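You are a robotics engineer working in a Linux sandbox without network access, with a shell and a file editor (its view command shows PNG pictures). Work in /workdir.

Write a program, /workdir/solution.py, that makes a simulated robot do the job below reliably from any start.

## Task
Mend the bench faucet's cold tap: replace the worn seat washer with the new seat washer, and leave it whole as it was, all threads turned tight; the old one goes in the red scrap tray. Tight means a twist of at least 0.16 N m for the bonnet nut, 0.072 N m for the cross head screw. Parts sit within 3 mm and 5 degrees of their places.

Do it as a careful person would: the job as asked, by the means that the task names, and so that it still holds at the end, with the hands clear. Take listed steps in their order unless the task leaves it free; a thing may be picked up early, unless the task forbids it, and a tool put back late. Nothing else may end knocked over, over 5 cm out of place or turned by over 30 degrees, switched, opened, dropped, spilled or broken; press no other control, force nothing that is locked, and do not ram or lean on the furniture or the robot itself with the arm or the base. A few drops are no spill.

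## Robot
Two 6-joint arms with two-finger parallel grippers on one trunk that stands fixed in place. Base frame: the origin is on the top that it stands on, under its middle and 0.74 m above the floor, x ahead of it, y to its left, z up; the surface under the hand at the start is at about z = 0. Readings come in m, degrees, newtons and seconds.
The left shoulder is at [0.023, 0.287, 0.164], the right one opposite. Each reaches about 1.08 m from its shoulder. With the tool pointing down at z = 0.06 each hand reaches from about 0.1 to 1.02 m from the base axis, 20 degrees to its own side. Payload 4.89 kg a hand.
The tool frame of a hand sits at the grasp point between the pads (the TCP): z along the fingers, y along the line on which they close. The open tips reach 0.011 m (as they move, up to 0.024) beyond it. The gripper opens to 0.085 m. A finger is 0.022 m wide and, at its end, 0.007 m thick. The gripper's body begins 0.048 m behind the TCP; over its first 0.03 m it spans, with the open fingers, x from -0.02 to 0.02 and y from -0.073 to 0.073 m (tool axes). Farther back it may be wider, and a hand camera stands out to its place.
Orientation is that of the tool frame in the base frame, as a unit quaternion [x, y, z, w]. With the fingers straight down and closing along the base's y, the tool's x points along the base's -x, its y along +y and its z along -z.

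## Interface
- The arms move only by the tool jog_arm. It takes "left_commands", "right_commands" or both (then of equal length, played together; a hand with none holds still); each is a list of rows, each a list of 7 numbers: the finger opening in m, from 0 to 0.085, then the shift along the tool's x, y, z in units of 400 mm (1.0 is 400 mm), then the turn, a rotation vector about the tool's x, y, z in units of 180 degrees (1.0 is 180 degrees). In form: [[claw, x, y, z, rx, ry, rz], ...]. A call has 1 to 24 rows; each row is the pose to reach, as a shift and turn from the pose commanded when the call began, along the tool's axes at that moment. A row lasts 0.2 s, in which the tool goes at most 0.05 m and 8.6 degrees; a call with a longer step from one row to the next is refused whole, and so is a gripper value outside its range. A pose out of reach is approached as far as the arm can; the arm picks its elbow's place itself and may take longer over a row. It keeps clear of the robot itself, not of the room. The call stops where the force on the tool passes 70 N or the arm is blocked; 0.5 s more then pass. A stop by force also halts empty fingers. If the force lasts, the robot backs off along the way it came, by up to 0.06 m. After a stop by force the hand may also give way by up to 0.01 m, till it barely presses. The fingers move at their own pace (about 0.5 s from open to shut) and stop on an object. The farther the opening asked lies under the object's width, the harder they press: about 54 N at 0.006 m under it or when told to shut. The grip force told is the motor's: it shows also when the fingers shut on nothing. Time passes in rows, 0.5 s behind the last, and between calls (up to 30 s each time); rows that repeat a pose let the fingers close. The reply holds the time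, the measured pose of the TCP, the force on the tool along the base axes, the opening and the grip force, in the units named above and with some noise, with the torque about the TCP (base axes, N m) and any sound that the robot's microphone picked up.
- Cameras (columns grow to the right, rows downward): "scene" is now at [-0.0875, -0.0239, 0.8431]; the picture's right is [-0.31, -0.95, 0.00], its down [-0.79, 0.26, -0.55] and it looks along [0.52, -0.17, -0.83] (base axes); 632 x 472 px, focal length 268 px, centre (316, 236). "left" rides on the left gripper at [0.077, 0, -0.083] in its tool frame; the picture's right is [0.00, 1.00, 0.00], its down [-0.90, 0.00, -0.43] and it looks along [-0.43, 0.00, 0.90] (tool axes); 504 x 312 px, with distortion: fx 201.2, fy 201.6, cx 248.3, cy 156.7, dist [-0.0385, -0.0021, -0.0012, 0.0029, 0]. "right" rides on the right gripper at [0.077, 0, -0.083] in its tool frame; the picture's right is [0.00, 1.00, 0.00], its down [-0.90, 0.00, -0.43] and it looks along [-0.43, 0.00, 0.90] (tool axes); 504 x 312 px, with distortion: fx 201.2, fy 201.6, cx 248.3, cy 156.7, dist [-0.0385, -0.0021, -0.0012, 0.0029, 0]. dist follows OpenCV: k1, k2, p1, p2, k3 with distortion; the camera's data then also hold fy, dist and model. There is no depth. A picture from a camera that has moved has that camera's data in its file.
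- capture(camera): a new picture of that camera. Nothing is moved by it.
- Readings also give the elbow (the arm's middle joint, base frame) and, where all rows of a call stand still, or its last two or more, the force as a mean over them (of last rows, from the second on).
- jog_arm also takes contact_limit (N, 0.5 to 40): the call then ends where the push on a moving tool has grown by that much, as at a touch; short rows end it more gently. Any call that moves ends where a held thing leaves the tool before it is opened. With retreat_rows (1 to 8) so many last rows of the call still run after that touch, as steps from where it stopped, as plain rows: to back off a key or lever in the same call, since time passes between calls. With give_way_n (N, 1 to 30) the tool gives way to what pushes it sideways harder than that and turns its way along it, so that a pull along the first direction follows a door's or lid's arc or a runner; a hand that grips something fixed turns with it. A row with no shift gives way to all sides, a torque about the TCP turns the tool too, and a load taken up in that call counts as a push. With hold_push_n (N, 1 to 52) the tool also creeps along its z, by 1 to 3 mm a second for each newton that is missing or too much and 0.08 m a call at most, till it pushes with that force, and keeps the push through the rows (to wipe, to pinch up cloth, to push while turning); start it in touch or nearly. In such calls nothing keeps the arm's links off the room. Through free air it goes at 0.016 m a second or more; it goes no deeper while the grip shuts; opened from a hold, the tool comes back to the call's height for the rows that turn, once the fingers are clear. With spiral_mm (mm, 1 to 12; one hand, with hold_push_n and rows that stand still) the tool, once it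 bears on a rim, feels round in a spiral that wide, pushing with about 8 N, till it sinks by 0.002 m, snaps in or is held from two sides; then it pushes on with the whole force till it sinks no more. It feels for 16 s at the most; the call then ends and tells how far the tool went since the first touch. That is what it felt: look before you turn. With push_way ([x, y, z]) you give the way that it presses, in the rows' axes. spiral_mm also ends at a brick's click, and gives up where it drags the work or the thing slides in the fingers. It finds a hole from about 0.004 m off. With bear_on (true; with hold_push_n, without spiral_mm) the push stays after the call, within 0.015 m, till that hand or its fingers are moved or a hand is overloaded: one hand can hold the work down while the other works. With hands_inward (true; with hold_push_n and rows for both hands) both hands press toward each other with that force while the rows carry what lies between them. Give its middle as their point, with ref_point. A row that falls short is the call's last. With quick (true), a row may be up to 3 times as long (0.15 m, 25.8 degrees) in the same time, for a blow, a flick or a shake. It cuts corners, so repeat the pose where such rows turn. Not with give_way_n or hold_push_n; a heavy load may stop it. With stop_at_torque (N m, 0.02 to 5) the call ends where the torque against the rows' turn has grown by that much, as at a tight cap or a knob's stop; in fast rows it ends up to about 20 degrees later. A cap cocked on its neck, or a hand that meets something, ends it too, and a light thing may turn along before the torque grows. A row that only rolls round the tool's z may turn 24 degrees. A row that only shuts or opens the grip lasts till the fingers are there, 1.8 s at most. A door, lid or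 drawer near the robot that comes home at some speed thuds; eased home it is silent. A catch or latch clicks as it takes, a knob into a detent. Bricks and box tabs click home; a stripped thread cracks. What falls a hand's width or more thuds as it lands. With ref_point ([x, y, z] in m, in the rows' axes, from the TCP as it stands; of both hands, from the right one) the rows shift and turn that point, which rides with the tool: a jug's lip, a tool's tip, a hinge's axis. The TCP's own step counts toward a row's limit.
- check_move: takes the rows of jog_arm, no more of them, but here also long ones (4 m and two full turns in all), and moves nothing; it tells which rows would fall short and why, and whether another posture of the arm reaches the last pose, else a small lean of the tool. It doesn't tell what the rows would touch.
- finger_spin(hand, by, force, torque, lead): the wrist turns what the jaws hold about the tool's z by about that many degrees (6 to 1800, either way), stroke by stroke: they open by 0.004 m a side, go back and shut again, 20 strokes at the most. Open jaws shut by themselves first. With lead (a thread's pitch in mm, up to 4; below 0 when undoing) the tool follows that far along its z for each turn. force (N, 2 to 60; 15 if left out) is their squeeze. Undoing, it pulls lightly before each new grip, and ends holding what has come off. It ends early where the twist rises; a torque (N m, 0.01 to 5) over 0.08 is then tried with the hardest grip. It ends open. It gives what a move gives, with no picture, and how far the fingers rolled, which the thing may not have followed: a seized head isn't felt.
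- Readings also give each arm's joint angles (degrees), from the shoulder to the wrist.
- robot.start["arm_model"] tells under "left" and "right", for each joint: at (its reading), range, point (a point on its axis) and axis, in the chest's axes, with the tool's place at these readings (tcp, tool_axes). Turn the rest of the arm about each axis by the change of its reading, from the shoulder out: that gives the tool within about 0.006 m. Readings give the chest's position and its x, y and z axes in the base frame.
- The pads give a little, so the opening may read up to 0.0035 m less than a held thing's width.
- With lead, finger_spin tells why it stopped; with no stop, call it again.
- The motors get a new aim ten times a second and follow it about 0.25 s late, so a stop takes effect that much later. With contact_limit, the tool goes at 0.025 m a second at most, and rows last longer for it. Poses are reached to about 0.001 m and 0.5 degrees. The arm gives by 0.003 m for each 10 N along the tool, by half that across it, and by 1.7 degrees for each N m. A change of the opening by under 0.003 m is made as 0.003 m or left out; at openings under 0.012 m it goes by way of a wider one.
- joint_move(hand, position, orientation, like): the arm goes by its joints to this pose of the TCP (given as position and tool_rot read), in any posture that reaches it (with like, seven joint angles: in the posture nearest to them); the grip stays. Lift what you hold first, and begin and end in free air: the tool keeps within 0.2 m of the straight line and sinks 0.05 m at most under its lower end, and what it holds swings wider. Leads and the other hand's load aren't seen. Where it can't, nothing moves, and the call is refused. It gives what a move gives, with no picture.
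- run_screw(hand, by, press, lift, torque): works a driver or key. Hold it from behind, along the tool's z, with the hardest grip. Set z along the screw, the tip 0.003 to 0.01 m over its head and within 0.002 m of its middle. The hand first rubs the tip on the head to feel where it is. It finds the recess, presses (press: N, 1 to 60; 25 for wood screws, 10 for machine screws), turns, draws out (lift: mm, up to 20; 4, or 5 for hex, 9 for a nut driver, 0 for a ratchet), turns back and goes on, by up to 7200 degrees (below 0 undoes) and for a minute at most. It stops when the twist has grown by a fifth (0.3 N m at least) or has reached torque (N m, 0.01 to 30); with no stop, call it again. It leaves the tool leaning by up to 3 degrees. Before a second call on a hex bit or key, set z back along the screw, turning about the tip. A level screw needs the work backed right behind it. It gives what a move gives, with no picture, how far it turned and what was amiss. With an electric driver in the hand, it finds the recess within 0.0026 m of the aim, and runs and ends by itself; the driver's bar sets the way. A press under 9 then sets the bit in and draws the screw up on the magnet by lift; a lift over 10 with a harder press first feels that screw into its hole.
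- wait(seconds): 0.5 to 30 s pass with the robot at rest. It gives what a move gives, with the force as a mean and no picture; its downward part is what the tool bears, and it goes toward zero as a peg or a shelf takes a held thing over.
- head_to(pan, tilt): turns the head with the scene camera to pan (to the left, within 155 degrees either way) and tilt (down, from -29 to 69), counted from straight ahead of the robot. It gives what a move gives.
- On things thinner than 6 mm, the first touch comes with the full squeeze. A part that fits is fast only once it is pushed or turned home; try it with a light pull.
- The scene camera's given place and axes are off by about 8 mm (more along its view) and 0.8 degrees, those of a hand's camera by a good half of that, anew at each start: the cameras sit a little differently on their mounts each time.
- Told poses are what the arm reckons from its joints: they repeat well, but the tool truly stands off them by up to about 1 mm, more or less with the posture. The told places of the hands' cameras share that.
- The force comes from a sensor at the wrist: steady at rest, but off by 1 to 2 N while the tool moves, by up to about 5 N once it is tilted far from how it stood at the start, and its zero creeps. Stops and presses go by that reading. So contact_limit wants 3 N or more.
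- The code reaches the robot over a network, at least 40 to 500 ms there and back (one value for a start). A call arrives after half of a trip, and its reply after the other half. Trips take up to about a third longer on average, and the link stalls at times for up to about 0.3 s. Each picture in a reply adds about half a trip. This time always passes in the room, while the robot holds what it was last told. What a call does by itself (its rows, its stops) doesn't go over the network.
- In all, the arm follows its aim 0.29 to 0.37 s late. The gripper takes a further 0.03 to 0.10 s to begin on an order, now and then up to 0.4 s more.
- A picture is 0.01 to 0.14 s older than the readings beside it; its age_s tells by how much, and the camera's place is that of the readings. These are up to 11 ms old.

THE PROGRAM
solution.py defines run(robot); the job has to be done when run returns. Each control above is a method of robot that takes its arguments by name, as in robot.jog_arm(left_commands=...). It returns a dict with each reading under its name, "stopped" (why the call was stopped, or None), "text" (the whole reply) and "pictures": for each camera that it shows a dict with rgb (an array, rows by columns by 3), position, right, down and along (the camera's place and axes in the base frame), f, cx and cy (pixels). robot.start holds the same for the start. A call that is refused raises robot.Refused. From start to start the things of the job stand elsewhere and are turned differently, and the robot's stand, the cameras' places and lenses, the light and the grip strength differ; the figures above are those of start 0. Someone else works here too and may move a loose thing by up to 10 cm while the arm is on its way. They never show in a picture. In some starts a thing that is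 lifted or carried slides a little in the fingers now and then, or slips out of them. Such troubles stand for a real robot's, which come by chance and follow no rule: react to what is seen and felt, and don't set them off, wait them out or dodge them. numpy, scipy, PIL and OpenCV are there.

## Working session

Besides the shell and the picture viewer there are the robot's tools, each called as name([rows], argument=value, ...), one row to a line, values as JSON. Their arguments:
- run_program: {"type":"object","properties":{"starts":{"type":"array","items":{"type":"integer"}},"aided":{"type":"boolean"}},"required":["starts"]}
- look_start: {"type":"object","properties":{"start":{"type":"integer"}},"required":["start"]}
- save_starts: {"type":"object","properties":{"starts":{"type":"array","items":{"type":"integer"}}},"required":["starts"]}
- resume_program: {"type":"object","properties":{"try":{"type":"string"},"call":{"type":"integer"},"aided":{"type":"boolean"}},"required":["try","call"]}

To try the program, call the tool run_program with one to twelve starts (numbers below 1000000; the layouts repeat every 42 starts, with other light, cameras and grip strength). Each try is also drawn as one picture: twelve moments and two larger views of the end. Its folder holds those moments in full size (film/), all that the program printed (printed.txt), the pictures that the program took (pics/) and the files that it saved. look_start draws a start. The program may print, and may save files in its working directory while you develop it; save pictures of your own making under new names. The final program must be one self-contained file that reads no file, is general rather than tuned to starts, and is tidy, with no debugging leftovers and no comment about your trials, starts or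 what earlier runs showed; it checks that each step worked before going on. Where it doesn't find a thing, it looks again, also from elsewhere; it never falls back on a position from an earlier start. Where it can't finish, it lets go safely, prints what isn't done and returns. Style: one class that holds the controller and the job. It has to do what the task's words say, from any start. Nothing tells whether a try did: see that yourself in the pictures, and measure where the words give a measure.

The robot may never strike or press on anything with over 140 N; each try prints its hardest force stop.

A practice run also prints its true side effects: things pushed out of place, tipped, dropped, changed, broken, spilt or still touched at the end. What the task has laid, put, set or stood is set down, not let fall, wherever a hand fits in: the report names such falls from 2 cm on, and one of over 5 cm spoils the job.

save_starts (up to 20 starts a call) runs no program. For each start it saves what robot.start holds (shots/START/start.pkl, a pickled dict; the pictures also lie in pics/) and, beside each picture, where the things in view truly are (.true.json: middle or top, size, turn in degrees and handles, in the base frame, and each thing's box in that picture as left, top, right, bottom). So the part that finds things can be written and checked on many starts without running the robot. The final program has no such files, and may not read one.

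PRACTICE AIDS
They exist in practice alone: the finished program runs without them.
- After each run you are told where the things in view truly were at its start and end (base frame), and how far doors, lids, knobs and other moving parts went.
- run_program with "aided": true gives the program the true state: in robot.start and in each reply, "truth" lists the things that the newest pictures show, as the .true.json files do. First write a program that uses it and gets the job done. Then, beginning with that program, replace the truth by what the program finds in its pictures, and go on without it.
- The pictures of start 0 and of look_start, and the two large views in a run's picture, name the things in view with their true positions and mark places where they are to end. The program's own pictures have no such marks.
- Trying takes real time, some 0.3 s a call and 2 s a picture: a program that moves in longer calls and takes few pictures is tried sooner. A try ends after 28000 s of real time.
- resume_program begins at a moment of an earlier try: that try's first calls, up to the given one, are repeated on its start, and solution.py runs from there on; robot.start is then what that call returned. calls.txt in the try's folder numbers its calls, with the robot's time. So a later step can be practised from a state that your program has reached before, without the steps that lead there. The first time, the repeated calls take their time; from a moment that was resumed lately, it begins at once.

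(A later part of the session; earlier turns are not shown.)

```bash
cd /workdir && wc -l core.py && sed -n 1,460p core.py
```

```text
1348 core.py
"""Replaces the seat washer of the bench faucet's cold tap.

A pose is (x, y, z, yaw, lean): the TCP in the base frame in metres, then the turn about the
vertical and the lean about the closing line in degrees. At yaw 0 and lean 0 the fingers point
down and close along y; a positive lean tips the hand so that its camera is on top.
"""
from collections import namedtuple
from contextlib import suppress
from itertools import cycle, islice, product

import cv2
import numpy as np
from scipy import ndimage
from scipy.optimize import least_squares
from scipy.spatial import cKDTree
from scipy.spatial.transform import Rotation

UP = np.array([0.0, 0.0, 1.0])
SIDE = {"left": 1, "right": -1}
OTHER = {"left": "right", "right": "left"}
OPEN = 0.085
FINGER_REACH = 0.0245
FINGER_HALF_WIDTH = 0.011
GIVE = 1 / 2700  # metres that the arm yields along the tool for each newton
WRIST_RANGE = 163
MARGIN = 0.025  # distance that the arm keeps from the room where it can
LEAST_MARGIN = 0.01

# Balls (x, y, z, radius) that cover the wrist, the gripper's body and its camera, in tool axes.
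HAND_BALLS = [(0, 0, z, 0.04) for z in (-0.262, -0.22, -0.18, -0.14, -0.1)] + [
    (0, 0.045, -0.065, 0.02), (0, -0.045, -0.065, 0.02), (0.077, 0, -0.09, 0.022)]
FINGER_ROOM = 0.06  # radius about the TCP that the open fingers sweep
LOOKOUT = {"left": (0.34, 0.25, 0.40, 0, 12), "right": (0.34, -0.25, 0.40, 0, 12)}
LOOKOUT_SHIFTS = [(-0.04, -0.2), (0, 0), (0.06, -0.05), (0.02, -0.4), (-0.06, 0), (0.12, -0.25)]  # ahead, outward
REST = {"left": (0.49, 0.287, 0.78, 0, -60), "right": (0.40, -0.72, 0.40, -45, 0)}

# width: across the grip; grip: opening asked to hold it; foot: height of its underside when fitted;
# hang: TCP over its underside; sight: height over its underside of the middle of what a picture shows;
# looks: the masks of a plan view that may show it.
Part = namedtuple("Part", "name width length grip foot hang sight looks", defaults=[()])
CAP = Part("blue cap", 0.022, 0.014, 0.015, 0.137, 0.029, 0.007, ("blue",))
HANDLE = Part("handle", 0.040, 0.048, 0.0, 0.092, 0.039, 0.042, ("odd",))
NUT = Part("bonnet nut", 0.028, 0.026, 0.0, 0.086, 0.0325, 0.013, ("brass", "odd"))
CARTRIDGE = Part("cartridge", 0.021, 0.041, 0.0, 0.093, 0.0275, 0.015, ("pale",))
WORN_WASHER = Part("worn washer", 0.014, 0.011, 0.007, 0.090, 0.0278, 0.006)
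NEW_WASHER = Part("new washer", 0.014, 0.011, 0.007, 0.090, 0.0278, 0.006)
DRIVER = Part("screwdriver", 0.026, 0.137, 0.0, 0.017, 0.107, 0.088)

# Counted from a part's fitted height, clear: where it is free of the tap; slack: where it is surely in.
# sink: how far under its rim it is once in; shove: force to get it in, with the grip; push: force to get
# it home, with the fingertips; top: height that these meet, opened by spread.
Fit = namedtuple("Fit", "clear slack sink shove push top spread")
FITS = {
    NEW_WASHER: Fit(0.012, 0.0010, 0.0018, 14, 25, 0.1005, 0.0),
    CARTRIDGE: Fit(0.017, 0.0028, 0.0045, 0, 47, 0.1335, 0.0),
    NUT: Fit(0.057, 0.0160, None, 0, 0, 0.1120, 0.018),
    HANDLE: Fit(0.051, 0.0120, None, 0, 20, 0.1395, 0.018),
    CAP: Fit(0.014, 0.0010, 0.0015, 25, 47, 0.1495, 0.0),
}

CAP_HEIGHT = 0.145
TAP_SPACING = 0.102
FAUCET_TOP = 0.155
BOARD_TOP = 0.009
STAND_TOP = 0.059
BENCH = ((0.3, 0), (0.3, 0.8), 0.001)  # middle, half size and cell of a plan view of the whole bench
TRAY_SIZE = (0.10, 0.14)
TRAY_RIM = 0.022
HANDLE_TOP = 0.140
SCREW_TIGHT = 0.138  # height of the driver's tip in the tight screw
SCREW_TRAVEL = 0.005
SCREW_PITCH = 0.0008
SCREW_TWIST = 0.18
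NUT_PITCH = 0.0015
NUT_TWIST = 0.38

Blob = namedtuple("Blob", "centre short long angle fill")
# Where a loose part rests, the heading of its outline, and the points of the board beside it.
Place = namedtuple("Place", "foot angle board", defaults=[None, np.zeros((0, 3))])


class OutOfReach(RuntimeError):
    """The arm came to rest short of its aim."""


class Missed(RuntimeError):
    """The fingers didn't get hold of a part on the tap."""


class Dropped(RuntimeError):
    """A part has slipped out of the fingers."""

    def __init__(self, part):
        super().__init__(f"the {part.name} has slipped out of the fingers")
        self.part = part


def unit(degrees):
    """Level unit vectors of these headings."""
    angle = np.radians(degrees)
    return np.stack([np.cos(angle), np.sin(angle), 0 * angle], -1)


def frame(pose):
    """Tool axes (as columns) of a pose or of an array of poses."""
    pose = np.asarray(pose, float)
    lean = np.radians(pose[..., 4:5])
    y = unit(pose[..., 3] + 90)
    z = -np.sin(lean) * unit(pose[..., 3]) - np.cos(lean) * UP
    return np.stack([np.cross(y, z), y, z], -1)


def pose_at(place, height, yaw, lean=0.0):
    return np.array([place[0], place[1], height, yaw, lean], float)


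def shifted(pose, up=0.0, turn=0.0, back=0.0):
    """The pose raised, turned about the vertical, or drawn back along the fingers."""
    return pose + [*(up * UP - back * frame(pose)[:, 2]), turn, 0]


def distance(a, b):
    """Level distance between places."""
    return np.linalg.norm(np.asarray(a)[..., :2] - np.asarray(b)[..., :2], axis=-1)


class FaucetMender:
    """Controller and job: one hand works at a time while the other rests out of its way."""

    def __init__(self, robot):
        self.robot = robot
        self.readings = robot.start
        chest = np.array(robot.start["chest position"])
        self.base = {h: chest + robot.start["arm_model"][h]["point"][0] for h in SIDE}
        self.hand = self.worker = "left"
        self.gap = {hand: OPEN for hand in SIDE}
        self.pose = self.aim = self.held = None
        self.tint, self.camera_error = {}, {}
        self.tap = self.tap_yaw = self.tray = self.driver = self.driver_yaw = None
        self.wall = self.free = self.room = None
        self.axis_touches = []
        self.loose, self.parked, self.fitted_yaw = {}, {}, {}
        self.dropped = []
        self.lookout_shifts = cycle(LOOKOUT_SHIFTS)
        self.tip = np.array([0.0, 0.0, DRIVER.hang])
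        self.todo = [
            ("survey the bench", "survey", ()),
            ("lay the new washer ready", "lay_ready", (NEW_WASHER,)),
            ("find the cold tap's axis", "find_axis", ()),
            ("take off the cap", "take_off", (CAP,)),
            ("undo the screw and take off the handle", "take_off_handle", ()),
            ("take off the bonnet nut", "take_off_nut", ()),
            ("pull the cartridge", "take_off", (CARTRIDGE,)),
            ("take out the worn washer", "take_off_worn_washer", ()),
            ("put the worn washer in the scrap tray", "scrap_worn_washer", ()),
            ("fit the new washer", "refit", (NEW_WASHER,)),
            ("fit the cartridge", "refit", (CARTRIDGE,)),
            ("fit and tighten the bonnet nut", "refit_nut", ()),
            ("fit the handle", "refit", (HANDLE,)),
            ("tighten the screw", "tighten_screw", ()),
            ("fit the cap", "refit", (CAP,)),
            ("clear the hand", "clear_hand", ()),
        ]

    # ------------------------------------------------------------------ moving

    def reading(self, name, hand=None):
        return np.array(self.readings[f"{hand or self.hand}_{name}"], float)

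    def height(self):
        return self.reading("position")[2]

    def measured_axes(self, hand=None):
        return Rotation.from_quat(self.reading("tool_rot", hand)).as_matrix()

    def measured_pose(self, hand=None):
        """The pose as read, its yaw counted on in the way that the wrist is wound."""
        hand = hand or self.hand
        axes, joints = self.measured_axes(hand), self.reading("joint angles", hand)
        yaw = np.degrees(np.arctan2(-axes[0, 1], axes[1, 1]))
        wound = SIDE[hand] * (joints[-1] - joints[0])
        lean = np.degrees(np.arctan2(-axes[:, 2] @ unit(yaw), -axes[2, 2]))
        return np.array([*self.reading("position", hand), wound + (yaw - wound + 180) % 360 - 180, lean])

    def resync(self, share=1.0):
        """Draws the reckoned command toward the measured pose; right while nothing presses on the tool."""
        pose, axes = self.measured_pose(), self.measured_axes()
        if share < 1:
            pose = self.pose + share * (pose - self.pose)
            turn = Rotation.from_matrix(self.aim[1].T @ axes).as_rotvec()
            axes = self.aim[1] @ Rotation.from_rotvec(share * turn).as_matrix()
        self.pose, self.aim = pose, (pose[:3], axes)

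    def control(self, hand):
        self.hand = hand
        self.resync()

    def rows_to(self, poses):
        place, axes = self.aim
        shifts = (poses[:, :3] - place) @ axes / 0.4
        turns = Rotation.from_matrix(axes.T @ frame(poses)).as_rotvec() / np.pi
        long_way = abs(poses[:, 3] - self.pose[3]) > 180
        turns[long_way] *= 1 - 2 / np.linalg.norm(turns[long_way], axis=1, keepdims=True)
        return np.column_stack([np.full(len(poses), self.gap[self.hand]), shifts, turns])

    def jog(self, rows, **options):
        """Plays rows on the working hand. False if one of the stops asked for ended them."""
        commands = {self.hand + "_commands": np.asarray(rows, float).tolist()}
        self.readings = self.robot.jog_arm(**commands, **options)
        stop = self.readings["stopped"]
        short = "out of reach" in self.readings["text"]
        lost = self.held and not self.grips(self.held)
        if stop or short or lost:
            self.resync()
        if lost:
            part, self.held = self.held, None
            raise Dropped(part)
        if stop and not {"contact_limit", "stop_at_torque"} & set(options):
            raise RuntimeError(f"the {self.hand} arm was stopped: {stop}")
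        if short and not stop:
            raise OutOfReach(f"the {self.hand} arm fell short of its aim")
        return not stop

    def follow(self, target, step=0.04, **options):
        """Goes straight from the commanded pose to the target. False if a touch ended it."""
        change = target - self.pose
        count = int(max(np.linalg.norm(change[:3]) / step, np.hypot(*change[3:]) / 8)) + 1
        path = self.pose + change * np.r_[np.arange(1, count + 1) / count, 1][:, None]
        for poses in np.array_split(path, (len(path) + 20) // 21):
            if not self.jog(self.rows_to(poses), **options):
                return False
            self.pose, self.aim = poses[-1], (poses[-1, :3], frame(poses[-1]))
        return True

    def move(self, target, step=0.04):
        """A straight move that ends in free air, at the target or as near as the robot's own body allows."""
        try:
            self.follow(target, step)
        except OutOfReach:
            if np.linalg.norm(self.pose[:3] - target[:3]) > 0.015:
                raise
        self.resync(0.3)

    def settle(self, target):
        """Moves in free air until the measured place is the target."""
        for _ in range(4):
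            self.move(target)
            if np.linalg.norm(self.reading("position") - target[:3]) < 0.0007:
                break

    def feel(self, target, force=4, step=0.004):
        """Goes slowly toward the target until something is touched. True if it got there."""
        return self.follow(target, step, contact_limit=force)

    def roll(self, turn, up=0.0, pivot=(0, 0, 0), **options):
        """Turns the upright hand about the vertical through a pivot (tool axes). False if a stop ended it."""
        pivot = np.array([pivot[0], pivot[1], 0.0])
        count = int(abs(turn) / np.clip(0.06 / (np.linalg.norm(pivot) + 1e-6), 8, 23)) + 1
        if pivot.any():
            options["ref_point"] = pivot.tolist()
        for steps in np.array_split(np.ones(count), (count + 21) // 22):
            share = np.cumsum(np.r_[steps, 0, 0]) / count
            rows = np.zeros((len(share), 7))
            rows[:, 0], rows[:, 3], rows[:, 6] = self.gap[self.hand], -up / 0.4 * share, -turn / 180 * share
            if not self.jog(rows, **options):
                return False
            place, axes = self.aim
            turned = axes @ Rotation.from_euler("z", -turn * share[-1], degrees=True).as_matrix()
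            self.aim = (place + (axes - turned) @ pivot - up * share[-1] * axes[:, 2], turned)
            self.pose = np.array([*self.aim[0], self.pose[3] + turn * share[-1], self.pose[4]])
        return True

    def rise(self, up, step=0.015):
        self.move(shifted(self.pose, up=up), step)

    def bear(self, force):
        """Presses down with about this force on what the tool stands on; a negative force pulls."""
        self.follow(np.r_[self.pose[:2], self.height() - force * GIVE, self.pose[3:]], step=0.003)

    def relax(self):
        """Takes all strain off a hand that holds something fixed."""
        pose = self.measured_pose()
        self.follow(pose * [1, 1, 1, 1, abs(pose[4]) > 5], step=0.003)

    def touch_down(self, pose, above, below=0.005):
        """Comes down on something from above the pose. Gives how far over the pose it touched."""
        self.settle(shifted(pose, up=above))
        self.feel(shifted(pose, up=-below))
        return self.height() - pose[2]

    def turn_to(self, yaw):
        if abs(yaw - self.pose[3]) > 1:
            self.roll(yaw - self.pose[3])

    def set_fingers(self, gap):
        self.gap[self.hand] = gap
        self.jog([[gap, 0, 0, 0, 0, 0, 0]] * 4)

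    def grips(self, part):
        gap = self.reading("finger_gap")
        return max(part.width - 0.006, part.grip + 0.0012) < gap < np.hypot(part.width, part.length) + 0.002

    def open_for(self, part, spare=0.015):
        self.held = None
        self.set_fingers(part.width + spare)

    def close_on(self, part):
        self.set_fingers(part.grip)
        self.held = part if self.grips(part) else None
        return self.held is not None

    # ---------------------------------------------------------------- planning

    def heading(self, hand, wrist):
        """Direction of the arm's upright plane for this place of the wrist."""
        out = np.asarray(wrist)[..., :2] - self.base[hand][:2]
        aside = np.arcsin(np.minimum(1, 0.1333 / np.linalg.norm(out, axis=-1)))
        return np.degrees(np.arctan2(out[..., 1], out[..., 0]) + SIDE[hand] * aside)

    def yaws_at(self, place, yaw, period, near=None):
        """The yaws like this one that the wrist allows at a place, those nearest to near first."""
        middle = self.heading(self.hand, place)
        yaws = middle - WRIST_RANGE + (yaw - middle + WRIST_RANGE) % period + np.arange(0, 360, period)
        yaws = yaws[yaws <= middle + WRIST_RANGE]
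        return sorted(yaws, key=lambda y: abs(y - (middle if near is None else near)))

    def arm_balls(self, hand, poses):
        """Centres and radii of balls that cover the arm, and how far it is from its own limits."""
        base, axes = self.base[hand], frame(poses)
        wrist = poses[:, :3] - 0.242 * axes[..., 2]
        heading = self.heading(hand, wrist)
        ahead, inward = unit(heading), unit(heading - 90 * SIDE[hand])
        link = np.cross(axes[..., 2], unit(heading + 90))
        link /= np.linalg.norm(link, axis=1, keepdims=True)
        forearm_end = wrist - 0.0997 * link - 0.1333 * inward
        out, rise = np.sum((forearm_end - base) * ahead, 1), forearm_end[:, 2] - base[2]
        span = np.hypot(out, rise)
        slope = np.arctan2(rise, out) + np.arccos(np.clip((span ** 2 + 0.0268) / (0.85 * span), -1, 1))
        elbow = base + 0.425 * (np.cos(slope)[:, None] * ahead + np.sin(slope)[:, None] * UP)
        upper = [(base + (elbow - base) * k + 0.145 * inward, 0.06) for k in np.linspace(0, 1, 7)]
        lower = [(elbow + k * inward, 0.055) for k in (0.027, 0.087)]
        lower += [(elbow + (forearm_end - elbow) * k, 0.042) for k in np.linspace(0.15, 1, 6)]
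        lower += [(forearm_end + k * inward, 0.04) for k in (-0.013, 0.06, 0.13)]
        tool = [(poses[:, :3] + axes @ ball[:3], ball[3]) for ball in HAND_BALLS]
        centres = np.stack([ball[0] for ball in upper + lower + tool], 1)
        radii = np.array([ball[1] for ball in upper + lower + tool])
        few, last = len(upper), len(tool)
        apart = np.linalg.norm(centres[:, :few, None] - centres[:, None, -last:], axis=-1)
        limits = [(apart - radii[:few, None] - radii[-last:]).min((1, 2)) - 0.003,
                  (distance(centres[:, -last:], base) - radii[-last:]).min(1) - 0.06,
                  0.835 - span, span - 0.14, distance(wrist, base) - 0.13,
                  (WRIST_RANGE + 1 - abs(poses[:, 3] - heading)) * 0.05]
        return centres, radii, np.min(limits, 0)

    def clearance(self, hand, poses):
        """How far the arm stays from the room and from the robot itself in each pose."""
        poses = np.atleast_2d(poses)
        centres, radii, own = self.arm_balls(hand, poses)
        idle, idle_radii, _ = self.arm_balls(OTHER[hand], np.array([REST[OTHER[hand]]], float))
        from_idle = lambda places: (np.linalg.norm(places[..., None, :] - idle[0], axis=-1) - idle_radii).min(-1)
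        gaps = [self.room.query(centres, distance_upper_bound=0.2)[0], centres[..., 2],
                self.wall - centres[..., 1], distance(centres, (0, 0)) - 0.045, from_idle(centres)]
        return np.min([own, (np.min(gaps, 0) - radii).min(1), from_idle(poses[:, :3]) - FINGER_ROOM], 0)

    def clearance_above(self, hand, poses):
        """The least clearance on the way straight down to each pose."""
        return np.min([self.clearance(hand, poses + np.array([0, 0, up, 0, 0])) for up in (0, 0.06, 0.12, 0.19)], 0)

    def reaches(self, corners):
        """Asks the robot whether the working arm gets along these corners and a little below the last."""
        corners = [self.pose, *corners, shifted(corners[-1], up=-0.008)]
        poses = np.concatenate([np.linspace(a, b, 4)[1:] for a, b in zip(corners, corners[1:])])
        return "short" not in self.robot.check_move(**{self.hand + "_commands": self.rows_to(poses).tolist()})["text"]

    def route(self, goal, *onward):
        """Corners of a clear way to the goal, up, across and down, and on from there. None if there is none."""
        level = FAUCET_TOP + 0.03 + (self.held.hang if self.held else FINGER_REACH)
        above = lambda pose: shifted(pose, up=max(0, level - pose[2]))
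        drawn_back = shifted(self.pose, back=0.05)
        starts = [[above(self.pose)]] + [[drawn_back, above(drawn_back)]] * int(abs(self.pose[4]) > 14)
        detours = [[pose_at(LOOKOUT[self.hand][:2] + np.array(shift), level + 0.02, (self.pose[3] + goal[3]) / 2)]
                   for shift in ((0.02, 0), (0.02, -0.2 * SIDE[self.hand]))]
        ways = []
        for start, detour in product(starts[::-1], [[]] + detours):
            corners = [*start, *detour, above(goal), goal, *onward]
            poses = np.concatenate([np.linspace(a, b, 9)[1:] for a, b in zip(corners, corners[1:])])
            ways.append((min(MARGIN, self.clearance(self.hand, poses).min()) - 0.003 * len(detour), corners))
        ways.sort(key=lambda way: -way[0])
        return next((corners for room, corners in ways if room > 0 and self.reaches(corners)), None)

    def travel(self, goal):
        """Goes to a pose in free air over the top of everything on the bench."""
        if distance(goal, self.pose) > 0.015 or abs(goal[4] - self.pose[4]) > 2:
            corners = self.route(goal)
            if not corners:
                raise RuntimeError(f"the {self.hand} arm has no clear way")
            for corner in corners[:-1]:
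                if np.abs(corner - self.pose).max() > 0.002 and np.abs(corner - goal).max() > 0:
                    self.move(corner)
        elif abs(goal[4]) < 1:
            self.turn_to(goal[3])
        self.move(goal)

    def use(self, hand):
        """Makes this the working hand, after putting the other to rest."""
        if hand != self.hand:
            self.travel(np.array(LOOKOUT[self.hand], float))
            self.move(np.array(REST[self.hand], float))
            self.control(hand)
            self.move(np.array(LOOKOUT[hand], float))
        if hand not in self.camera_error:
            self.calibrate_camera()

    def room_at(self, place):
        """The worker's least clearance upright over this place on the bench, at any yaw."""
        middle = self.heading(self.worker, place)
        poses = np.array([pose_at(place, 0.022, middle + turn) for turn in range(-150, 151, 50)])
        return self.clearance_above(self.worker, poses).min()

    def is_free(self, place, part, spacing):
        """Whether this place is on the open mat and so far from all other parts."""
        others = [other.foot for key, other in self.loose.items() if key is not part]
        return distance(self.free, place).min() < 0.012 and all(distance(place, foot) > spacing for foot in others)

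    def free_spots(self):
        """Empty places on the mat where the worker has room: the roomy ones first, by their distance from the tap."""
        spots = sorted(self.free, key=lambda spot: distance(spot, self.tap))
        return (spot for spacing in (0.075, 0.062) for spot in spots if self.is_free(spot, self.held, spacing))

    # ------------------------------------------------------------------ seeing

    def snap(self):
        """A picture from the working hand, with colour layers that are zero on the bench's mat."""
        picture = dict(self.robot.capture(camera=self.hand)["pictures"][self.hand])
        logs = np.log(cv2.GaussianBlur(picture["rgb"].astype(np.float32), (0, 0), 0.7) + 4)
        layers = np.dstack([logs[..., 0] - logs[..., 1], logs[..., 2] - logs[..., 1], logs.mean(2)])
        if self.hand not in self.tint:
            bench = layers[:len(layers) * 3 // 5].reshape(-1, 3)
            greenest = np.median(bench[bench[:, 0] < np.percentile(bench[:, 0], 40)], 0)
            self.tint[self.hand] = np.median(bench[abs(bench - greenest)[:, :2].max(1) < 0.1], 0)
        picture["layers"] = layers - self.tint[self.hand]
        picture["error"] = self.camera_error.get(self.hand, np.zeros(6))
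        return picture

    @staticmethod
    def camera(picture):
        """Place and axes (as rows) of a picture's camera, corrected for how it sits on its mount."""
        axes = np.array([picture["right"], picture["down"], picture["along"]])
        error = picture["error"]
        return picture["position"] + error[:3] @ axes, Rotation.from_rotvec(error[3:]).as_matrix() @ axes

    def project(self, picture, places):
        """Pixels (column, row) of places in the base frame."""
        eye, axes = self.camera(picture)
        seen = (places - eye) @ axes.T
        x, y = np.moveaxis(seen[..., :2] / np.maximum(seen[..., 2:], 1e-3), -1, 0)
        k1, k2, p1, p2, k3 = picture["dist"]
        r2 = np.minimum(x * x + y * y, 3)
        scale = 1 + r2 * (k1 + r2 * (k2 + r2 * k3))
        return np.stack([picture["cx"] + picture["f"] * (x * scale + 2 * p1 * x * y + p2 * (r2 + 2 * x * x)),
```

```bash
cd /workdir && sed -n 460,930p core.py
```

```text
        return np.stack([picture["cx"] + picture["f"] * (x * scale + 2 * p1 * x * y + p2 * (r2 + 2 * x * x)),
                         picture["cy"] + picture["fy"] * (y * scale + p1 * (r2 + 2 * y * y) + 2 * p2 * x * y)], -1)

    def plan_view(self, picture, centre, height, half, cell):
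        """The picture redrawn from above on a level plane: the cells' places and masks by colour."""
        xs, ys = (c + np.arange(-h, h, cell) for c, h in zip(centre, np.broadcast_to(half, 2)))
        places = np.stack(np.broadcast_arrays(xs[:, None], ys, height), -1)
        pixels = self.project(picture, places).astype(np.float32)
        layers = cv2.remap(picture["layers"], pixels, None, cv2.INTER_LINEAR, borderValue=(np.nan,) * 3)
        red, blue, light = np.moveaxis(layers, -1, 0)
        odd = (abs(red) > 0.16) | (abs(blue) > 0.2) | (abs(light + 0.25) > 0.8)
        return {"places": places, "cell": cell, "light": np.nan_to_num(light, nan=-3.0), "brown": red - blue,
                "mat": (abs(red) < 0.12) & (abs(blue) < 0.14) & (abs(light + 0.17) < 0.73),
                "wood": (red - blue > 0.3) & (abs(red - 0.42) < 0.28) & (abs(blue + 0.37) < 0.33) & (light > -0.75),
                "shown": ~np.isnan(light),
                "odd": odd,
                "pale": odd & (light > -0.7),
                "brass": blue < -0.5,
                "blue": blue - red > 0.5,
                "red": (red > 0.65) & (blue > -0.3),
                "yellow": (blue < -0.75) & (red < 0.7)}

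    @staticmethod
    def blobs(view, mask, least):
        """The mask's patches that are at least so wide, measured in metres."""
        found, cell, corner = [], view["cell"], view["places"][0, 0]
        for contour in cv2.findContours(mask.astype(np.uint8), cv2.RETR_EXTERNAL, cv2.CHAIN_APPROX_SIMPLE)[0]:
            outline = np.ascontiguousarray(contour[:, :, ::-1])
            _, (first, second), angle = cv2.minAreaRect(outline)
            if min(first, second) * cell >= least:
                moments = cv2.moments(cv2.convexHull(outline))
                centre = corner + np.array([moments["m10"], moments["m01"], 0]) * cell / moments["m00"]
                found.append(Blob(centre, (min(first, second) + 1) * cell, (max(first, second) + 1) * cell,
                                  angle + 90 * (second > first), cv2.contourArea(outline) / (first * second)))
        return found

    def cap_blobs(self, view, colour):
        return [blob for blob in self.blobs(view, view[colour], 0.016)
                if blob.short < 0.029 and blob.long < 0.04 and blob.fill > 0.6]

    def find_caps(self, picture):
        """The blue and the red cap, known by their size and their distance from each other."""
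        view = self.plan_view(picture, (0.33, 0), CAP_HEIGHT, (0.25, 0.55), 0.001)
        pairs = [(blue.centre, red.centre) for blue in self.cap_blobs(view, "blue")
                 for red in self.cap_blobs(view, "red") if abs(distance(blue.centre, red.centre) - TAP_SPACING) < 0.01]
        return min(pairs, key=lambda pair: abs(distance(*pair) - TAP_SPACING), default=None)

    def find_driver(self, picture, near=(0.33, 0), half=(0.3, 0.75), cell=0.0015):
        """Middle of the driver's yellow handle."""
        view = self.plan_view(picture, near, DRIVER.foot + DRIVER.sight, half, cell)
        blobs = [blob for blob in self.blobs(view, view["yellow"], 0.009) if blob.short < 0.045 and blob.long < 0.13]
        return max(blobs, key=lambda blob: blob.short * blob.long).centre if blobs else None

    def find_tray(self, picture):
        view = self.plan_view(picture, (0.33, 0), TRAY_RIM, (0.33, 0.8), 0.002)
        misfit = lambda blob: max(abs(blob.short - TRAY_SIZE[0]), abs(blob.long - TRAY_SIZE[1]))
        return min((blob for blob in self.blobs(view, view["red"], 0.07) if misfit(blob) < 0.025 and blob.fill > 0.85),
                   key=misfit, default=None)

    def dark_spots(self, view, size):
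        """Lone dark patches about so wide on mat, wood or tray, darkest first, each with how brown it is."""
        cells = size / view["cell"]
        smooth = ndimage.gaussian_filter(view["light"], cells / 5.6)
        ring = np.round(1.1 * cells * unit(np.arange(0, 360, 22.5))[:, :2]).astype(int)
        around = lambda layer: np.array([np.roll(layer, shift, (0, 1)) for shift in ring])
        contrast = around(smooth).min(0) - smooth
        peaks = (contrast > 0.3) & (contrast == ndimage.maximum_filter(contrast, int(1.5 * cells)))
        peaks &= around(view["wood"] | view["mat"] | view["red"]).mean(0) > 0.7
        for peak in sorted(map(tuple, np.argwhere(peaks)), key=lambda peak: -contrast[peak]):
            dark = view["light"] < smooth[peak] + 0.6 * contrast[peak]
            dark &= distance(view["places"], view["places"][peak]) < 1.1 * size
            for blob in self.blobs(view, dark, 0.5 * size):
                if blob.long < 1.55 * size:
                    yield blob, np.median(view["brown"][dark])

    def stands_alone(self, part, picture, seen):
        """Whether what a picture shows at this point is neither an open finger nor one of the other things."""
        column, row = self.project(picture, seen) - [picture["cx"], picture["cy"]]
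        if row > 0.2 * picture["f"] and abs(column) > 0.35 * picture["f"]:
            return False
        eye = self.camera(picture)[0]
        low, *sight = eye + (seen - eye) * (np.r_[0.01, 0.05:0.15:0.01][:, None] - eye[2]) / (seen[2] - eye[2])
        others = [(place.foot, other.width * (1.3 if other.looks == part.looks else 0.8))
                  for other, place in self.loose.items() if other is not part]
        others += [(self.driver, 0.04), ((0, 0), 0.08)] + [(place, 0.1) for place in self.base.values()]
        return self.room.query(sight)[0].min() > 0.02 and all(distance(low, at) > radius for at, radius in others)

    def find_washer(self, part, picture, near, half, cell, bias):
        """A black washer, on the board or beside it.

        At the board's edge a positive bias favours its lying on the board, a negative one on the mat.
        """
        view = self.plan_view(picture, near, 0.01, half, cell)
        eye = self.camera(picture)[0]
        patches = ndimage.label(ndimage.binary_opening(view["wood"], iterations=round(0.003 / cell)))[0]
        for blob, brown in self.dark_spots(view, part.width):
            if blob.short < 0.0105 or brown > 0.8 or not self.stands_alone(part, picture, blob.centre):
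                continue
            middles = part.sight + np.array([[0], [BOARD_TOP]])
            low, high = eye + (blob.centre - eye) * (middles - eye[2]) / (0.01 - eye[2]) - part.sight * UP
            near = (patches > 0) & (distance(view["places"], low) < 0.045)
            board = view["places"][near]
            if len(board) > 20:
                nearest = patches[near] == patches[near][np.argmin(distance(board, low))]
                hull = cv2.convexHull(board[nearest, :2].astype(np.float32))
                inside = sum(cv2.pointPolygonTest(hull, tuple(place[:2]), True) for place in (low, high))
                if inside + 0.007 + bias > 0:
                    return Place(high)
            return Place(low, board=board[::max(1, len(board) // 1500)])
        return None

    def find_part(self, part, picture, near, half=0.14, cell=0.0005, bias=0.0):
        """The place of a loose part: of the whole, lone patches of its size, the one nearest to near."""
        if not part.looks:
            return self.find_washer(part, picture, near, half, cell, bias)
        view = self.plan_view(picture, near, part.sight, half, cell)
        border = ~ndimage.binary_erosion(view["shown"], iterations=round(0.003 / cell))
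        steps, (least, most) = round(0.002 / cell), sorted([part.width, part.length])
        for colour in part.looks:
            mask = ndimage.binary_opening(ndimage.binary_closing(view[colour], iterations=steps), iterations=steps)
            patches = ndimage.label(mask)[0]
            blobs = [blob for blob in self.blobs(view, ~np.isin(patches, patches[border]) & mask, 0.5 * least)
                     if blob.short < 1.5 * part.width and 0.6 * part.width < blob.long < 1.8 * most
                     and self.stands_alone(part, picture, blob.centre)]
            if blobs:
                blob = min(blobs, key=lambda blob: distance(blob.centre, near))
                return Place(blob.centre * [1, 1, 0], blob.angle)
        return None

    def search_part(self, part):
        self.loose[part] = self.search(lambda picture: self.find_part(part, picture, *BENCH), part.name)

    def find_stand_hole(self, near):
        view = self.plan_view(self.snap(), near, STAND_TOP, 0.03, 0.0003)
        holes = [blob.centre for blob, _ in self.dark_spots(view, 0.007)]
        return min(holes, key=lambda hole: distance(hole, near), default=None)

    def search(self, find, what):
        """Looks from one lookout after another until find sees the thing."""
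        for shift in islice(self.lookout_shifts, len(LOOKOUT_SHIFTS)):
            lookout = np.array(LOOKOUT[self.hand], float) + [shift[0], shift[1] * SIDE[self.hand], 0, 0, 0]
            if self.room is None:
                self.move(lookout)
            elif self.route(lookout):
                self.travel(lookout)
            found = find(self.snap())
            if found is not None:
                return found
        raise RuntimeError(f"the {what} is not to be seen")

    def calibrate_camera(self):
        """Sights the two caps from all round to learn how the camera sits, and where the taps are."""
        self.open_wide()
        caps = {"blue": self.tap, "red": self.tap - TAP_SPACING * unit(self.tap_yaw)}
        yaws = sorted(self.yaws_at(self.tap, self.tap_yaw, 90))
        sightings = []
        for height, yaw in [(0.32, yaws[2]), (0.32, yaws[0])] + [(0.23, yaw) for yaw in yaws]:
            self.travel(pose_at(self.tap, height, yaw))
            picture = self.snap()
            for index, (colour, place) in enumerate(caps.items()):
                view = self.plan_view(picture, place, CAP_HEIGHT, 0.035, 0.0004)
                for blob in self.cap_blobs(view, colour)[:1]:
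                    sightings.append((picture, index, self.project(picture, blob.centre)))
        seen = np.bincount([index for _, index, _ in sightings], minlength=2)
        if seen.max() < 4:
            raise RuntimeError("the caps are not where they were seen")

        def misfit(guess):
            places = np.column_stack([guess[6:].reshape(2, 2), [CAP_HEIGHT] * 2])
            errors = [self.project({**picture, "error": guess[:6]}, places[index]) - pixel
                      for picture, index, pixel in sightings]
            return np.r_[np.ravel(errors) / 0.6, guess[:3] / 0.004, guess[3:6] / 0.007]

        guess = np.r_[np.zeros(6), caps["blue"][:2], caps["red"][:2]]
        fit = least_squares(misfit, guess, x_scale=0.003, loss="soft_l1").x
        self.camera_error[self.hand] = fit[:6]
        if seen.min() >= 2:
            self.note_taps(fit[6:8], fit[8:10])

    def note_taps(self, cold, hot):
        self.tap = np.array([cold[0], cold[1], 0])
        self.tap_yaw = np.degrees(np.arctan2(cold[1] - hot[1], cold[0] - hot[0]))

    def map_room(self, pictures):
        """Finds the side wall and the free mat, and stacks points where things stand."""
        cell = 0.01
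        views = [self.plan_view(picture, (0.42, 0.05), 0.0, (0.35, 0.9), cell / 2) for picture in pictures]
        mat, wood, red = (ndimage.binary_opening(np.any([view[colour] for view in views], 0), iterations=2)[::2, ::2]
                          for colour in ("mat", "wood", "red"))
        places = views[0]["places"][::2, ::2]
        self.wall = places[0, mat.sum(0) >= 5, 1].max() + cell
        self.free = places[ndimage.distance_transform_edt(np.pad(mat, 1))[1:-1, 1:-1] * cell > 0.035][::2]
        patches = ndimage.label(wood)[0]
        board = np.isin(patches, patches[wood & (distance(places, self.driver) < 0.06)])
        low = mat | ndimage.binary_fill_holes(board) | (places[..., 0] < 0.16)
        tall = ndimage.binary_opening(~low & ~red & (places[..., 0] > 0.38), np.ones((7, 7)))
        behind_front = places[..., 0] - np.maximum.accumulate(places[..., 0] * ~tall)
        heights = np.minimum(0.27, 2.7 * np.maximum(cell * (ndimage.distance_transform_edt(~low) - 1), behind_front))
        along, across = ((places - self.tap) @ unit(self.tap_yaw + turn) for turn in (0, 90))
        known = (abs(along + 0.05) < 0.17) & (abs(across) < 0.1) | (distance(places, self.tray.centre) < 0.1)
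        heights[known] = 0.02 * ~low[known]
        heights[(abs(along + 0.05) < 0.125) & (abs(across) < 0.055)] = 0.06
        spout = [(-0.05 - 0.1 * k, -0.115 * k) for k in np.linspace(0, 1, 17)]
        for a, b in [(0, 0), (-TAP_SPACING, 0)] + spout:
            heights[np.hypot(along - a, across - b) < (0.008 if b else 0.018)] = FAUCET_TOP
        heights[distance(places, self.driver) < 0.018] = FAUCET_TOP
        tops = (places + heights[..., None] * UP).reshape(-1, 3)
        points = (tops - np.arange(0, 0.27, 0.02)[:, None, None] * UP).reshape(-1, 3)
        self.room = cKDTree(points[points[:, 2] > 0.012])

    # ------------------------------------------------------------ handling parts

    def open_wide(self):
        self.gap[self.hand] = OPEN

    def over_tap(self, part, yaw, up=0.0):
        return pose_at(self.tap, part.foot + part.hang + up, yaw)

    def hover_over_tap(self, yaw):
        self.travel(pose_at(self.tap, FAUCET_TOP + 0.03 + (self.held.hang if self.held else FINGER_REACH), yaw))

    def note_axis(self):
        """Shut on something fixed, the hand is drawn onto the tap's axis along the closing line."""
        self.axis_touches = self.axis_touches[-5:] + [(self.measured_axes()[:2, 1], self.reading("position")[:2])]
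        lines = np.array([line for line, _ in self.axis_touches] + list(0.3 * np.eye(2)))
        offsets = [line @ (place - self.tap[:2]) for line, place in self.axis_touches] + [0, 0]
        self.tap = self.tap + [*np.linalg.lstsq(lines, np.array(offsets), rcond=None)[0], 0]

    def grip_at_tap(self, part, yaw):
        self.hover_over_tap(yaw)
        self.open_for(part)
        self.settle(pose_at(self.tap, FAUCET_TOP + 0.003 + FINGER_REACH, yaw))
        if not self.feel(self.over_tap(part, yaw), force=6):
            raise Missed(f"something is in the way of the fingers at the {part.name}")
        self.settle(self.over_tap(part, yaw))
        if not self.close_on(part) or self.reading("finger_gap") < part.width - 0.0035:
            self.open_for(part)
            raise Missed(f"the {part.name} is not on the tap")

    def pull_free(self, force):
        """Draws the held part up off the tap, with no more than this force. False if it stays."""
        start = self.height()
        for pull in np.r_[np.arange(28, force, 9), force]:
            self.follow(np.r_[self.pose[:2], start + pull * GIVE, self.pose[3:]], step=0.001)
            if self.height() > start + 0.6 * pull * GIVE and self.reading("force")[2] > -min(12, 0.6 * pull):
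                return self.feel(np.r_[self.pose[:2], FAUCET_TOP + self.held.hang, self.pose[3:]], 12)
        self.relax()
        return False

    def set_down(self, pose):
        """Lowers the held part until the bench takes it, and lets go. Gives the pose where it did."""
        part = self.held
        self.travel(shifted(pose, up=0.025))
        if self.feel(shifted(pose, up=-0.006), step=0.002):
            raise RuntimeError(f"the {part.name} met nothing to stand on")
        pose = self.measured_pose()
        self.open_for(part)
        self.move(shifted(pose, up=0.05), step=0.015)
        return pose

    def note_parked(self, part, pose):
        self.parked[part] = pose_at(pose, part.hang, pose[3])
        self.loose[part] = Place(pose[:3] * [1, 1, 0])

    def park(self):
        """Stands the held part on a free spot of the mat."""
        part = self.held
        self.fitted_yaw.setdefault(part, self.pose[3])
        for spot in self.free_spots():
            pose = pose_at(spot, part.hang, self.yaws_at(spot, self.pose[3], 15, near=self.pose[3])[0])
            if self.route(pose):
                return self.note_parked(part, self.set_down(pose))
        raise RuntimeError(f"there is no room for the {part.name}")

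    def pick_up(self, part):
        """Takes a part in the way that it was held before if it still stands where it was put, else afresh."""
        pose = self.parked.pop(part, None)
        if pose is not None:
            self.open_wide()
            self.travel(shifted(pose, up=0.06))
            seen = self.find_part(part, self.snap(), pose[:2])
            self.loose[part] = seen or self.loose[part]
            if seen and distance(seen.foot, pose) < 0.009:
                self.open_for(part)
                self.settle(shifted(pose, up=0.05))
                if self.feel(pose, force=5):
                    self.settle(pose)
                    self.close_on(part)
                if not self.held:
                    self.open_for(part)
                    self.rise(0.05)
        if not self.held:
            self.take_loose(part)
        del self.loose[part]
        self.rise(0.03)

    def lower_onto_tap(self, part, yaw):
        """Lowers the held part, feeling round the axis for the way in. False if there is none.

        A part that stops too high may only have slid in the fingers; setting it on its rim tells which it is.
        """
        fit, seat = FITS[part], self.over_tap(part, yaw)
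        self.hover_over_tap(yaw)
        rings = [radius * unit(yaw + turn) for radius in (0.001, 0.002) for turn in np.arange(0, 360, 0.06 / radius)]
        slack = fit.slack
        for trial, shift in enumerate([np.zeros(3)] * 2 + rings):
            if trial % 6 == 1 and fit.sink:
                slack = self.touch_down(seat + [*(0.005 * unit(yaw + 90)), 0, 0], fit.clear) - fit.sink
                self.move(shifted(self.pose, up=0.006))
            self.touch_down(seat + [*shift, 0, 0], fit.clear)
            if fit.shove:
                self.bear(fit.shove)
                self.bear(2)
            if self.height() - seat[2] < slack:
                return True
            self.move(shifted(self.pose, up=0.006))
        return False

    def put_on_tap(self, part, yaw):
        for _ in range(3):
            if self.lower_onto_tap(part, yaw):
                return
            self.take_afresh(part)
        raise RuntimeError(f"the {part.name} doesn't go into its place")

    def press_home(self, part):
        """Lets go and presses on the part's top with the fingertips. True if it is down as far as it belongs."""
        fit = FITS[part]
        top = pose_at(self.tap, fit.top + FINGER_REACH, self.pose[3])
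        self.open_for(part)
        self.move(shifted(top, up=0.014), step=0.015)
        self.set_fingers(fit.spread)
        standing = self.touch_down(top, 0.014)
        for push in (fit.push, 1.25 * fit.push) if fit.push and standing < 0.006 else ():
            self.follow(shifted(self.pose, up=-push * GIVE - max(0, standing)), step=0.002)
            self.bear(3)
            standing = self.height() - top[2]
            if standing < 0.001:
                break
        self.rise(0.012)
        return abs(standing) < 0.0016

    # ------------------------------------------------------------- loose parts

    @staticmethod
    def pinch(foot, yaws, lean, pad):
        """Poses with the fingertips just over the ground, and a part at this offset along the pads' width."""
        sine, axes = np.sin(np.radians(lean)), frame([(0, 0, 0, yaw, lean) for yaw in yaws])
        tips = foot + (0.0015 + FINGER_HALF_WIDTH * abs(sine) + pad * sine) * UP - pad * axes[..., 0]
        return np.column_stack([tips - FINGER_REACH * axes[..., 2], yaws, np.full(len(yaws), lean)])

    def loose_grips(self, part, failed):
        """Poses that hold a loose part, and their costs: dear are leaning, neighbours and yaws that have failed."""
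        foot, angle, board = self.loose[part]
        around = [board, self.room.data[self.room.query_ball_point(foot, 0.06)]]
        around += [place.foot + other.width / 2 * unit(np.arange(0, 360, 30))
                   for other, place in self.loose.items() if other is not part]
        around = np.concatenate(around) - foot
        yaws = np.arange(-240.0, 241, 10)
        ahead = around @ unit(yaws).T
        across = abs(around @ unit(yaws + 90).T) - max(part.width, part.length) / 2 - 0.016
        askew = 0 if angle is None else 4 * np.sin(np.radians((1 if part is CARTRIDGE else 2) * (yaws - angle))) ** 2
        askew += sum(30 * np.cos(np.radians(yaws - yaw)) ** 4 for yaw in failed)
        poses, costs = [], []
        for lean in (0, 15, -15, 25, -25, 35, 45, 55):
            sine, cosine = np.sin(np.radians(lean)), np.cos(np.radians(lean))
            middle = -np.sign(lean) * min(FINGER_HALF_WIDTH, 0.005 + 0.00012 * abs(lean))
            pads = np.clip(middle + np.array([0, 0.004, -0.004, 0.007, -0.007]), -FINGER_HALF_WIDTH, FINGER_HALF_WIDTH)
            beside = abs(ahead - pads[:, None, None] * cosine) - FINGER_HALF_WIDTH * cosine - 0.008 * abs(sine)
            spare = np.maximum(beside, across).min(1, initial=0.006)
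            cost = 100 * abs(pads - middle)[:, None] - 250 * spare + 5 * (spare < 0.0015) + 10 * (spare < -0.002)
            poses.append(self.pinch(foot, yaws, lean, pads[cost.argmin(0), None]))
            costs.append(cost.min(0) + askew + 1.5 * (lean != 0) + abs(lean) / 25)
        return np.concatenate(poses), np.concatenate(costs)

    def grip_choices(self, part, failed=()):
        """For each hand the grips that its arm has room for, best first; the better hand comes first."""
        poses, costs = self.loose_grips(part, failed)
        change, choices = abs(poses[:, 3:] - self.pose[3:]), []
        for hand in SIDE:
            clearance = self.clearance_above(hand, poses)
            cost = costs + 2 * (hand != self.worker) + 2 * (hand != self.hand) - 30 * np.minimum(clearance, 0.07)
            cost += 500 * np.maximum(0, MARGIN - clearance) + change.sum(1) / 300 + (change.max(1) > 3)
            order = [k for k in np.argsort(cost) if clearance[k] > LEAST_MARGIN]
            if order:
                choices.append((cost[order[0]], hand, poses[order]))
        return [choice[1:] for choice in sorted(choices, key=lambda choice: choice[0])]

    def plan_grip(self, part, failed):
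        """Changes to the hand that takes a loose part best, and gives the pose."""
        for hand, poses in self.grip_choices(part, failed):
            self.use(hand)
            for pose in poses[:40]:
                if self.route(shifted(pose, back=0.06), pose):
                    return pose
        raise RuntimeError(f"no hand can reach the {part.name}")

    def grip_loose(self, part):
        """Shuts a hand on a loose part, wherever and however it lies."""
        failed, spare = [], max(0, part.length - part.width) + 0.015
        for _ in range(15):
            pose = self.plan_grip(part, failed)
            self.open_wide()
            self.travel(shifted(pose, back=0.06))
            bias = (0.0, 0.008, -0.008)[len(failed) % 3]
            seen = self.find_part(part, self.snap(), self.loose[part].foot, bias=bias)
            if not seen:
                failed.append(pose[3])
                self.search_part(part)
                continue
            if distance(seen.foot, self.loose[part].foot) > 0.02:
                failed = []
            self.loose[part], hand = seen, self.hand
            better = self.plan_grip(part, failed)
            if hand != self.hand or distance(better, pose) > 0.012 or any(abs(better - pose)[3:] > 10):
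                continue
            self.open_for(part, spare)
            self.settle(shifted(better, back=0.055))
            with suppress(OutOfReach):
                self.feel(better)
            if np.linalg.norm(self.reading("position") - better[:3]) < 0.004 and self.close_on(part):
                return
            failed.append(better[3])
            self.open_for(part, spare)
            self.move(shifted(self.measured_pose(), back=0.05), step=0.015)
        raise RuntimeError(f"the {part.name} can't be gripped")

    def shift_loose(self, lean):
        """Carries the part just gripped to a free spot and sets it down at this lean. Gives the hand's yaw there."""
        part, held = self.held, self.measured_pose()
        middle = min(part.width, part.length) / 2 * UP
        offset = (self.loose[part].foot + middle - held[:3]) @ frame(held)
        self.move(shifted(held, up=0.008, back=0.01), step=0.005)
        for spot in self.free_spots():
            for yaw in self.yaws_at(spot, held[3], 30, near=held[3]):
                pose = np.r_[spot + middle + 0.001 * UP - frame((0, 0, 0, yaw, lean)) @ offset, yaw, lean]
                if self.clearance_above(self.hand, pose)[0] > MARGIN and self.route(pose):
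                    self.set_down(pose)
                    self.loose[part] = Place(spot)
                    return yaw
        raise RuntimeError(f"there is no room for the {part.name}")

    def gap_at(self, part, pose):
        """Opens, goes to the pose and shuts again, which centres the part along the closing line."""
        self.open_for(part, max(0, part.length - part.width) + 0.025)
        self.turn_to(pose[3])
        self.settle(pose)
        self.close_on(part)
        return self.reading("finger_gap")

    def take_loose(self, part):
        """Ends with the worker holding the part upright and centred between its fingers."""
        for _ in range(8):
            self.grip_loose(part)
            pose, foot = self.measured_pose(), self.loose[part].foot
            if self.hand != self.worker or abs(pose[4]) > 2 or not self.is_free(foot, part, 0.05):
                self.shift_loose(pose[4])
                continue
            yaws = [self.yaws_at(pose, pose[3] + 90, 180, near=pose[3])[0], pose[3]]
            self.loose[part] = Place(pose[:3] * [1, 1, 0])
            if part is CARTRIDGE and self.upend_cartridge(*yaws):
                continue
            gaps = np.array([self.gap_at(part, pose_at(pose, part.hang, yaw)) for yaw in yaws])
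            lying = gaps.min() < NUT.width - 0.001 if part is NUT else np.ptp(gaps) > 0.001
            askew = gaps.max() > max(part.width, part.length) + 0.0055
            if self.held and not lying and not askew and (part is not NUT or self.find_flats(NUT)):
                return
            self.let_be(part)
            if lying and not askew:
                self.upend(part, yaws[np.argmax(gaps * (part.width - part.length))])
        raise RuntimeError(f"the {part.name} can't be stood upright")
```

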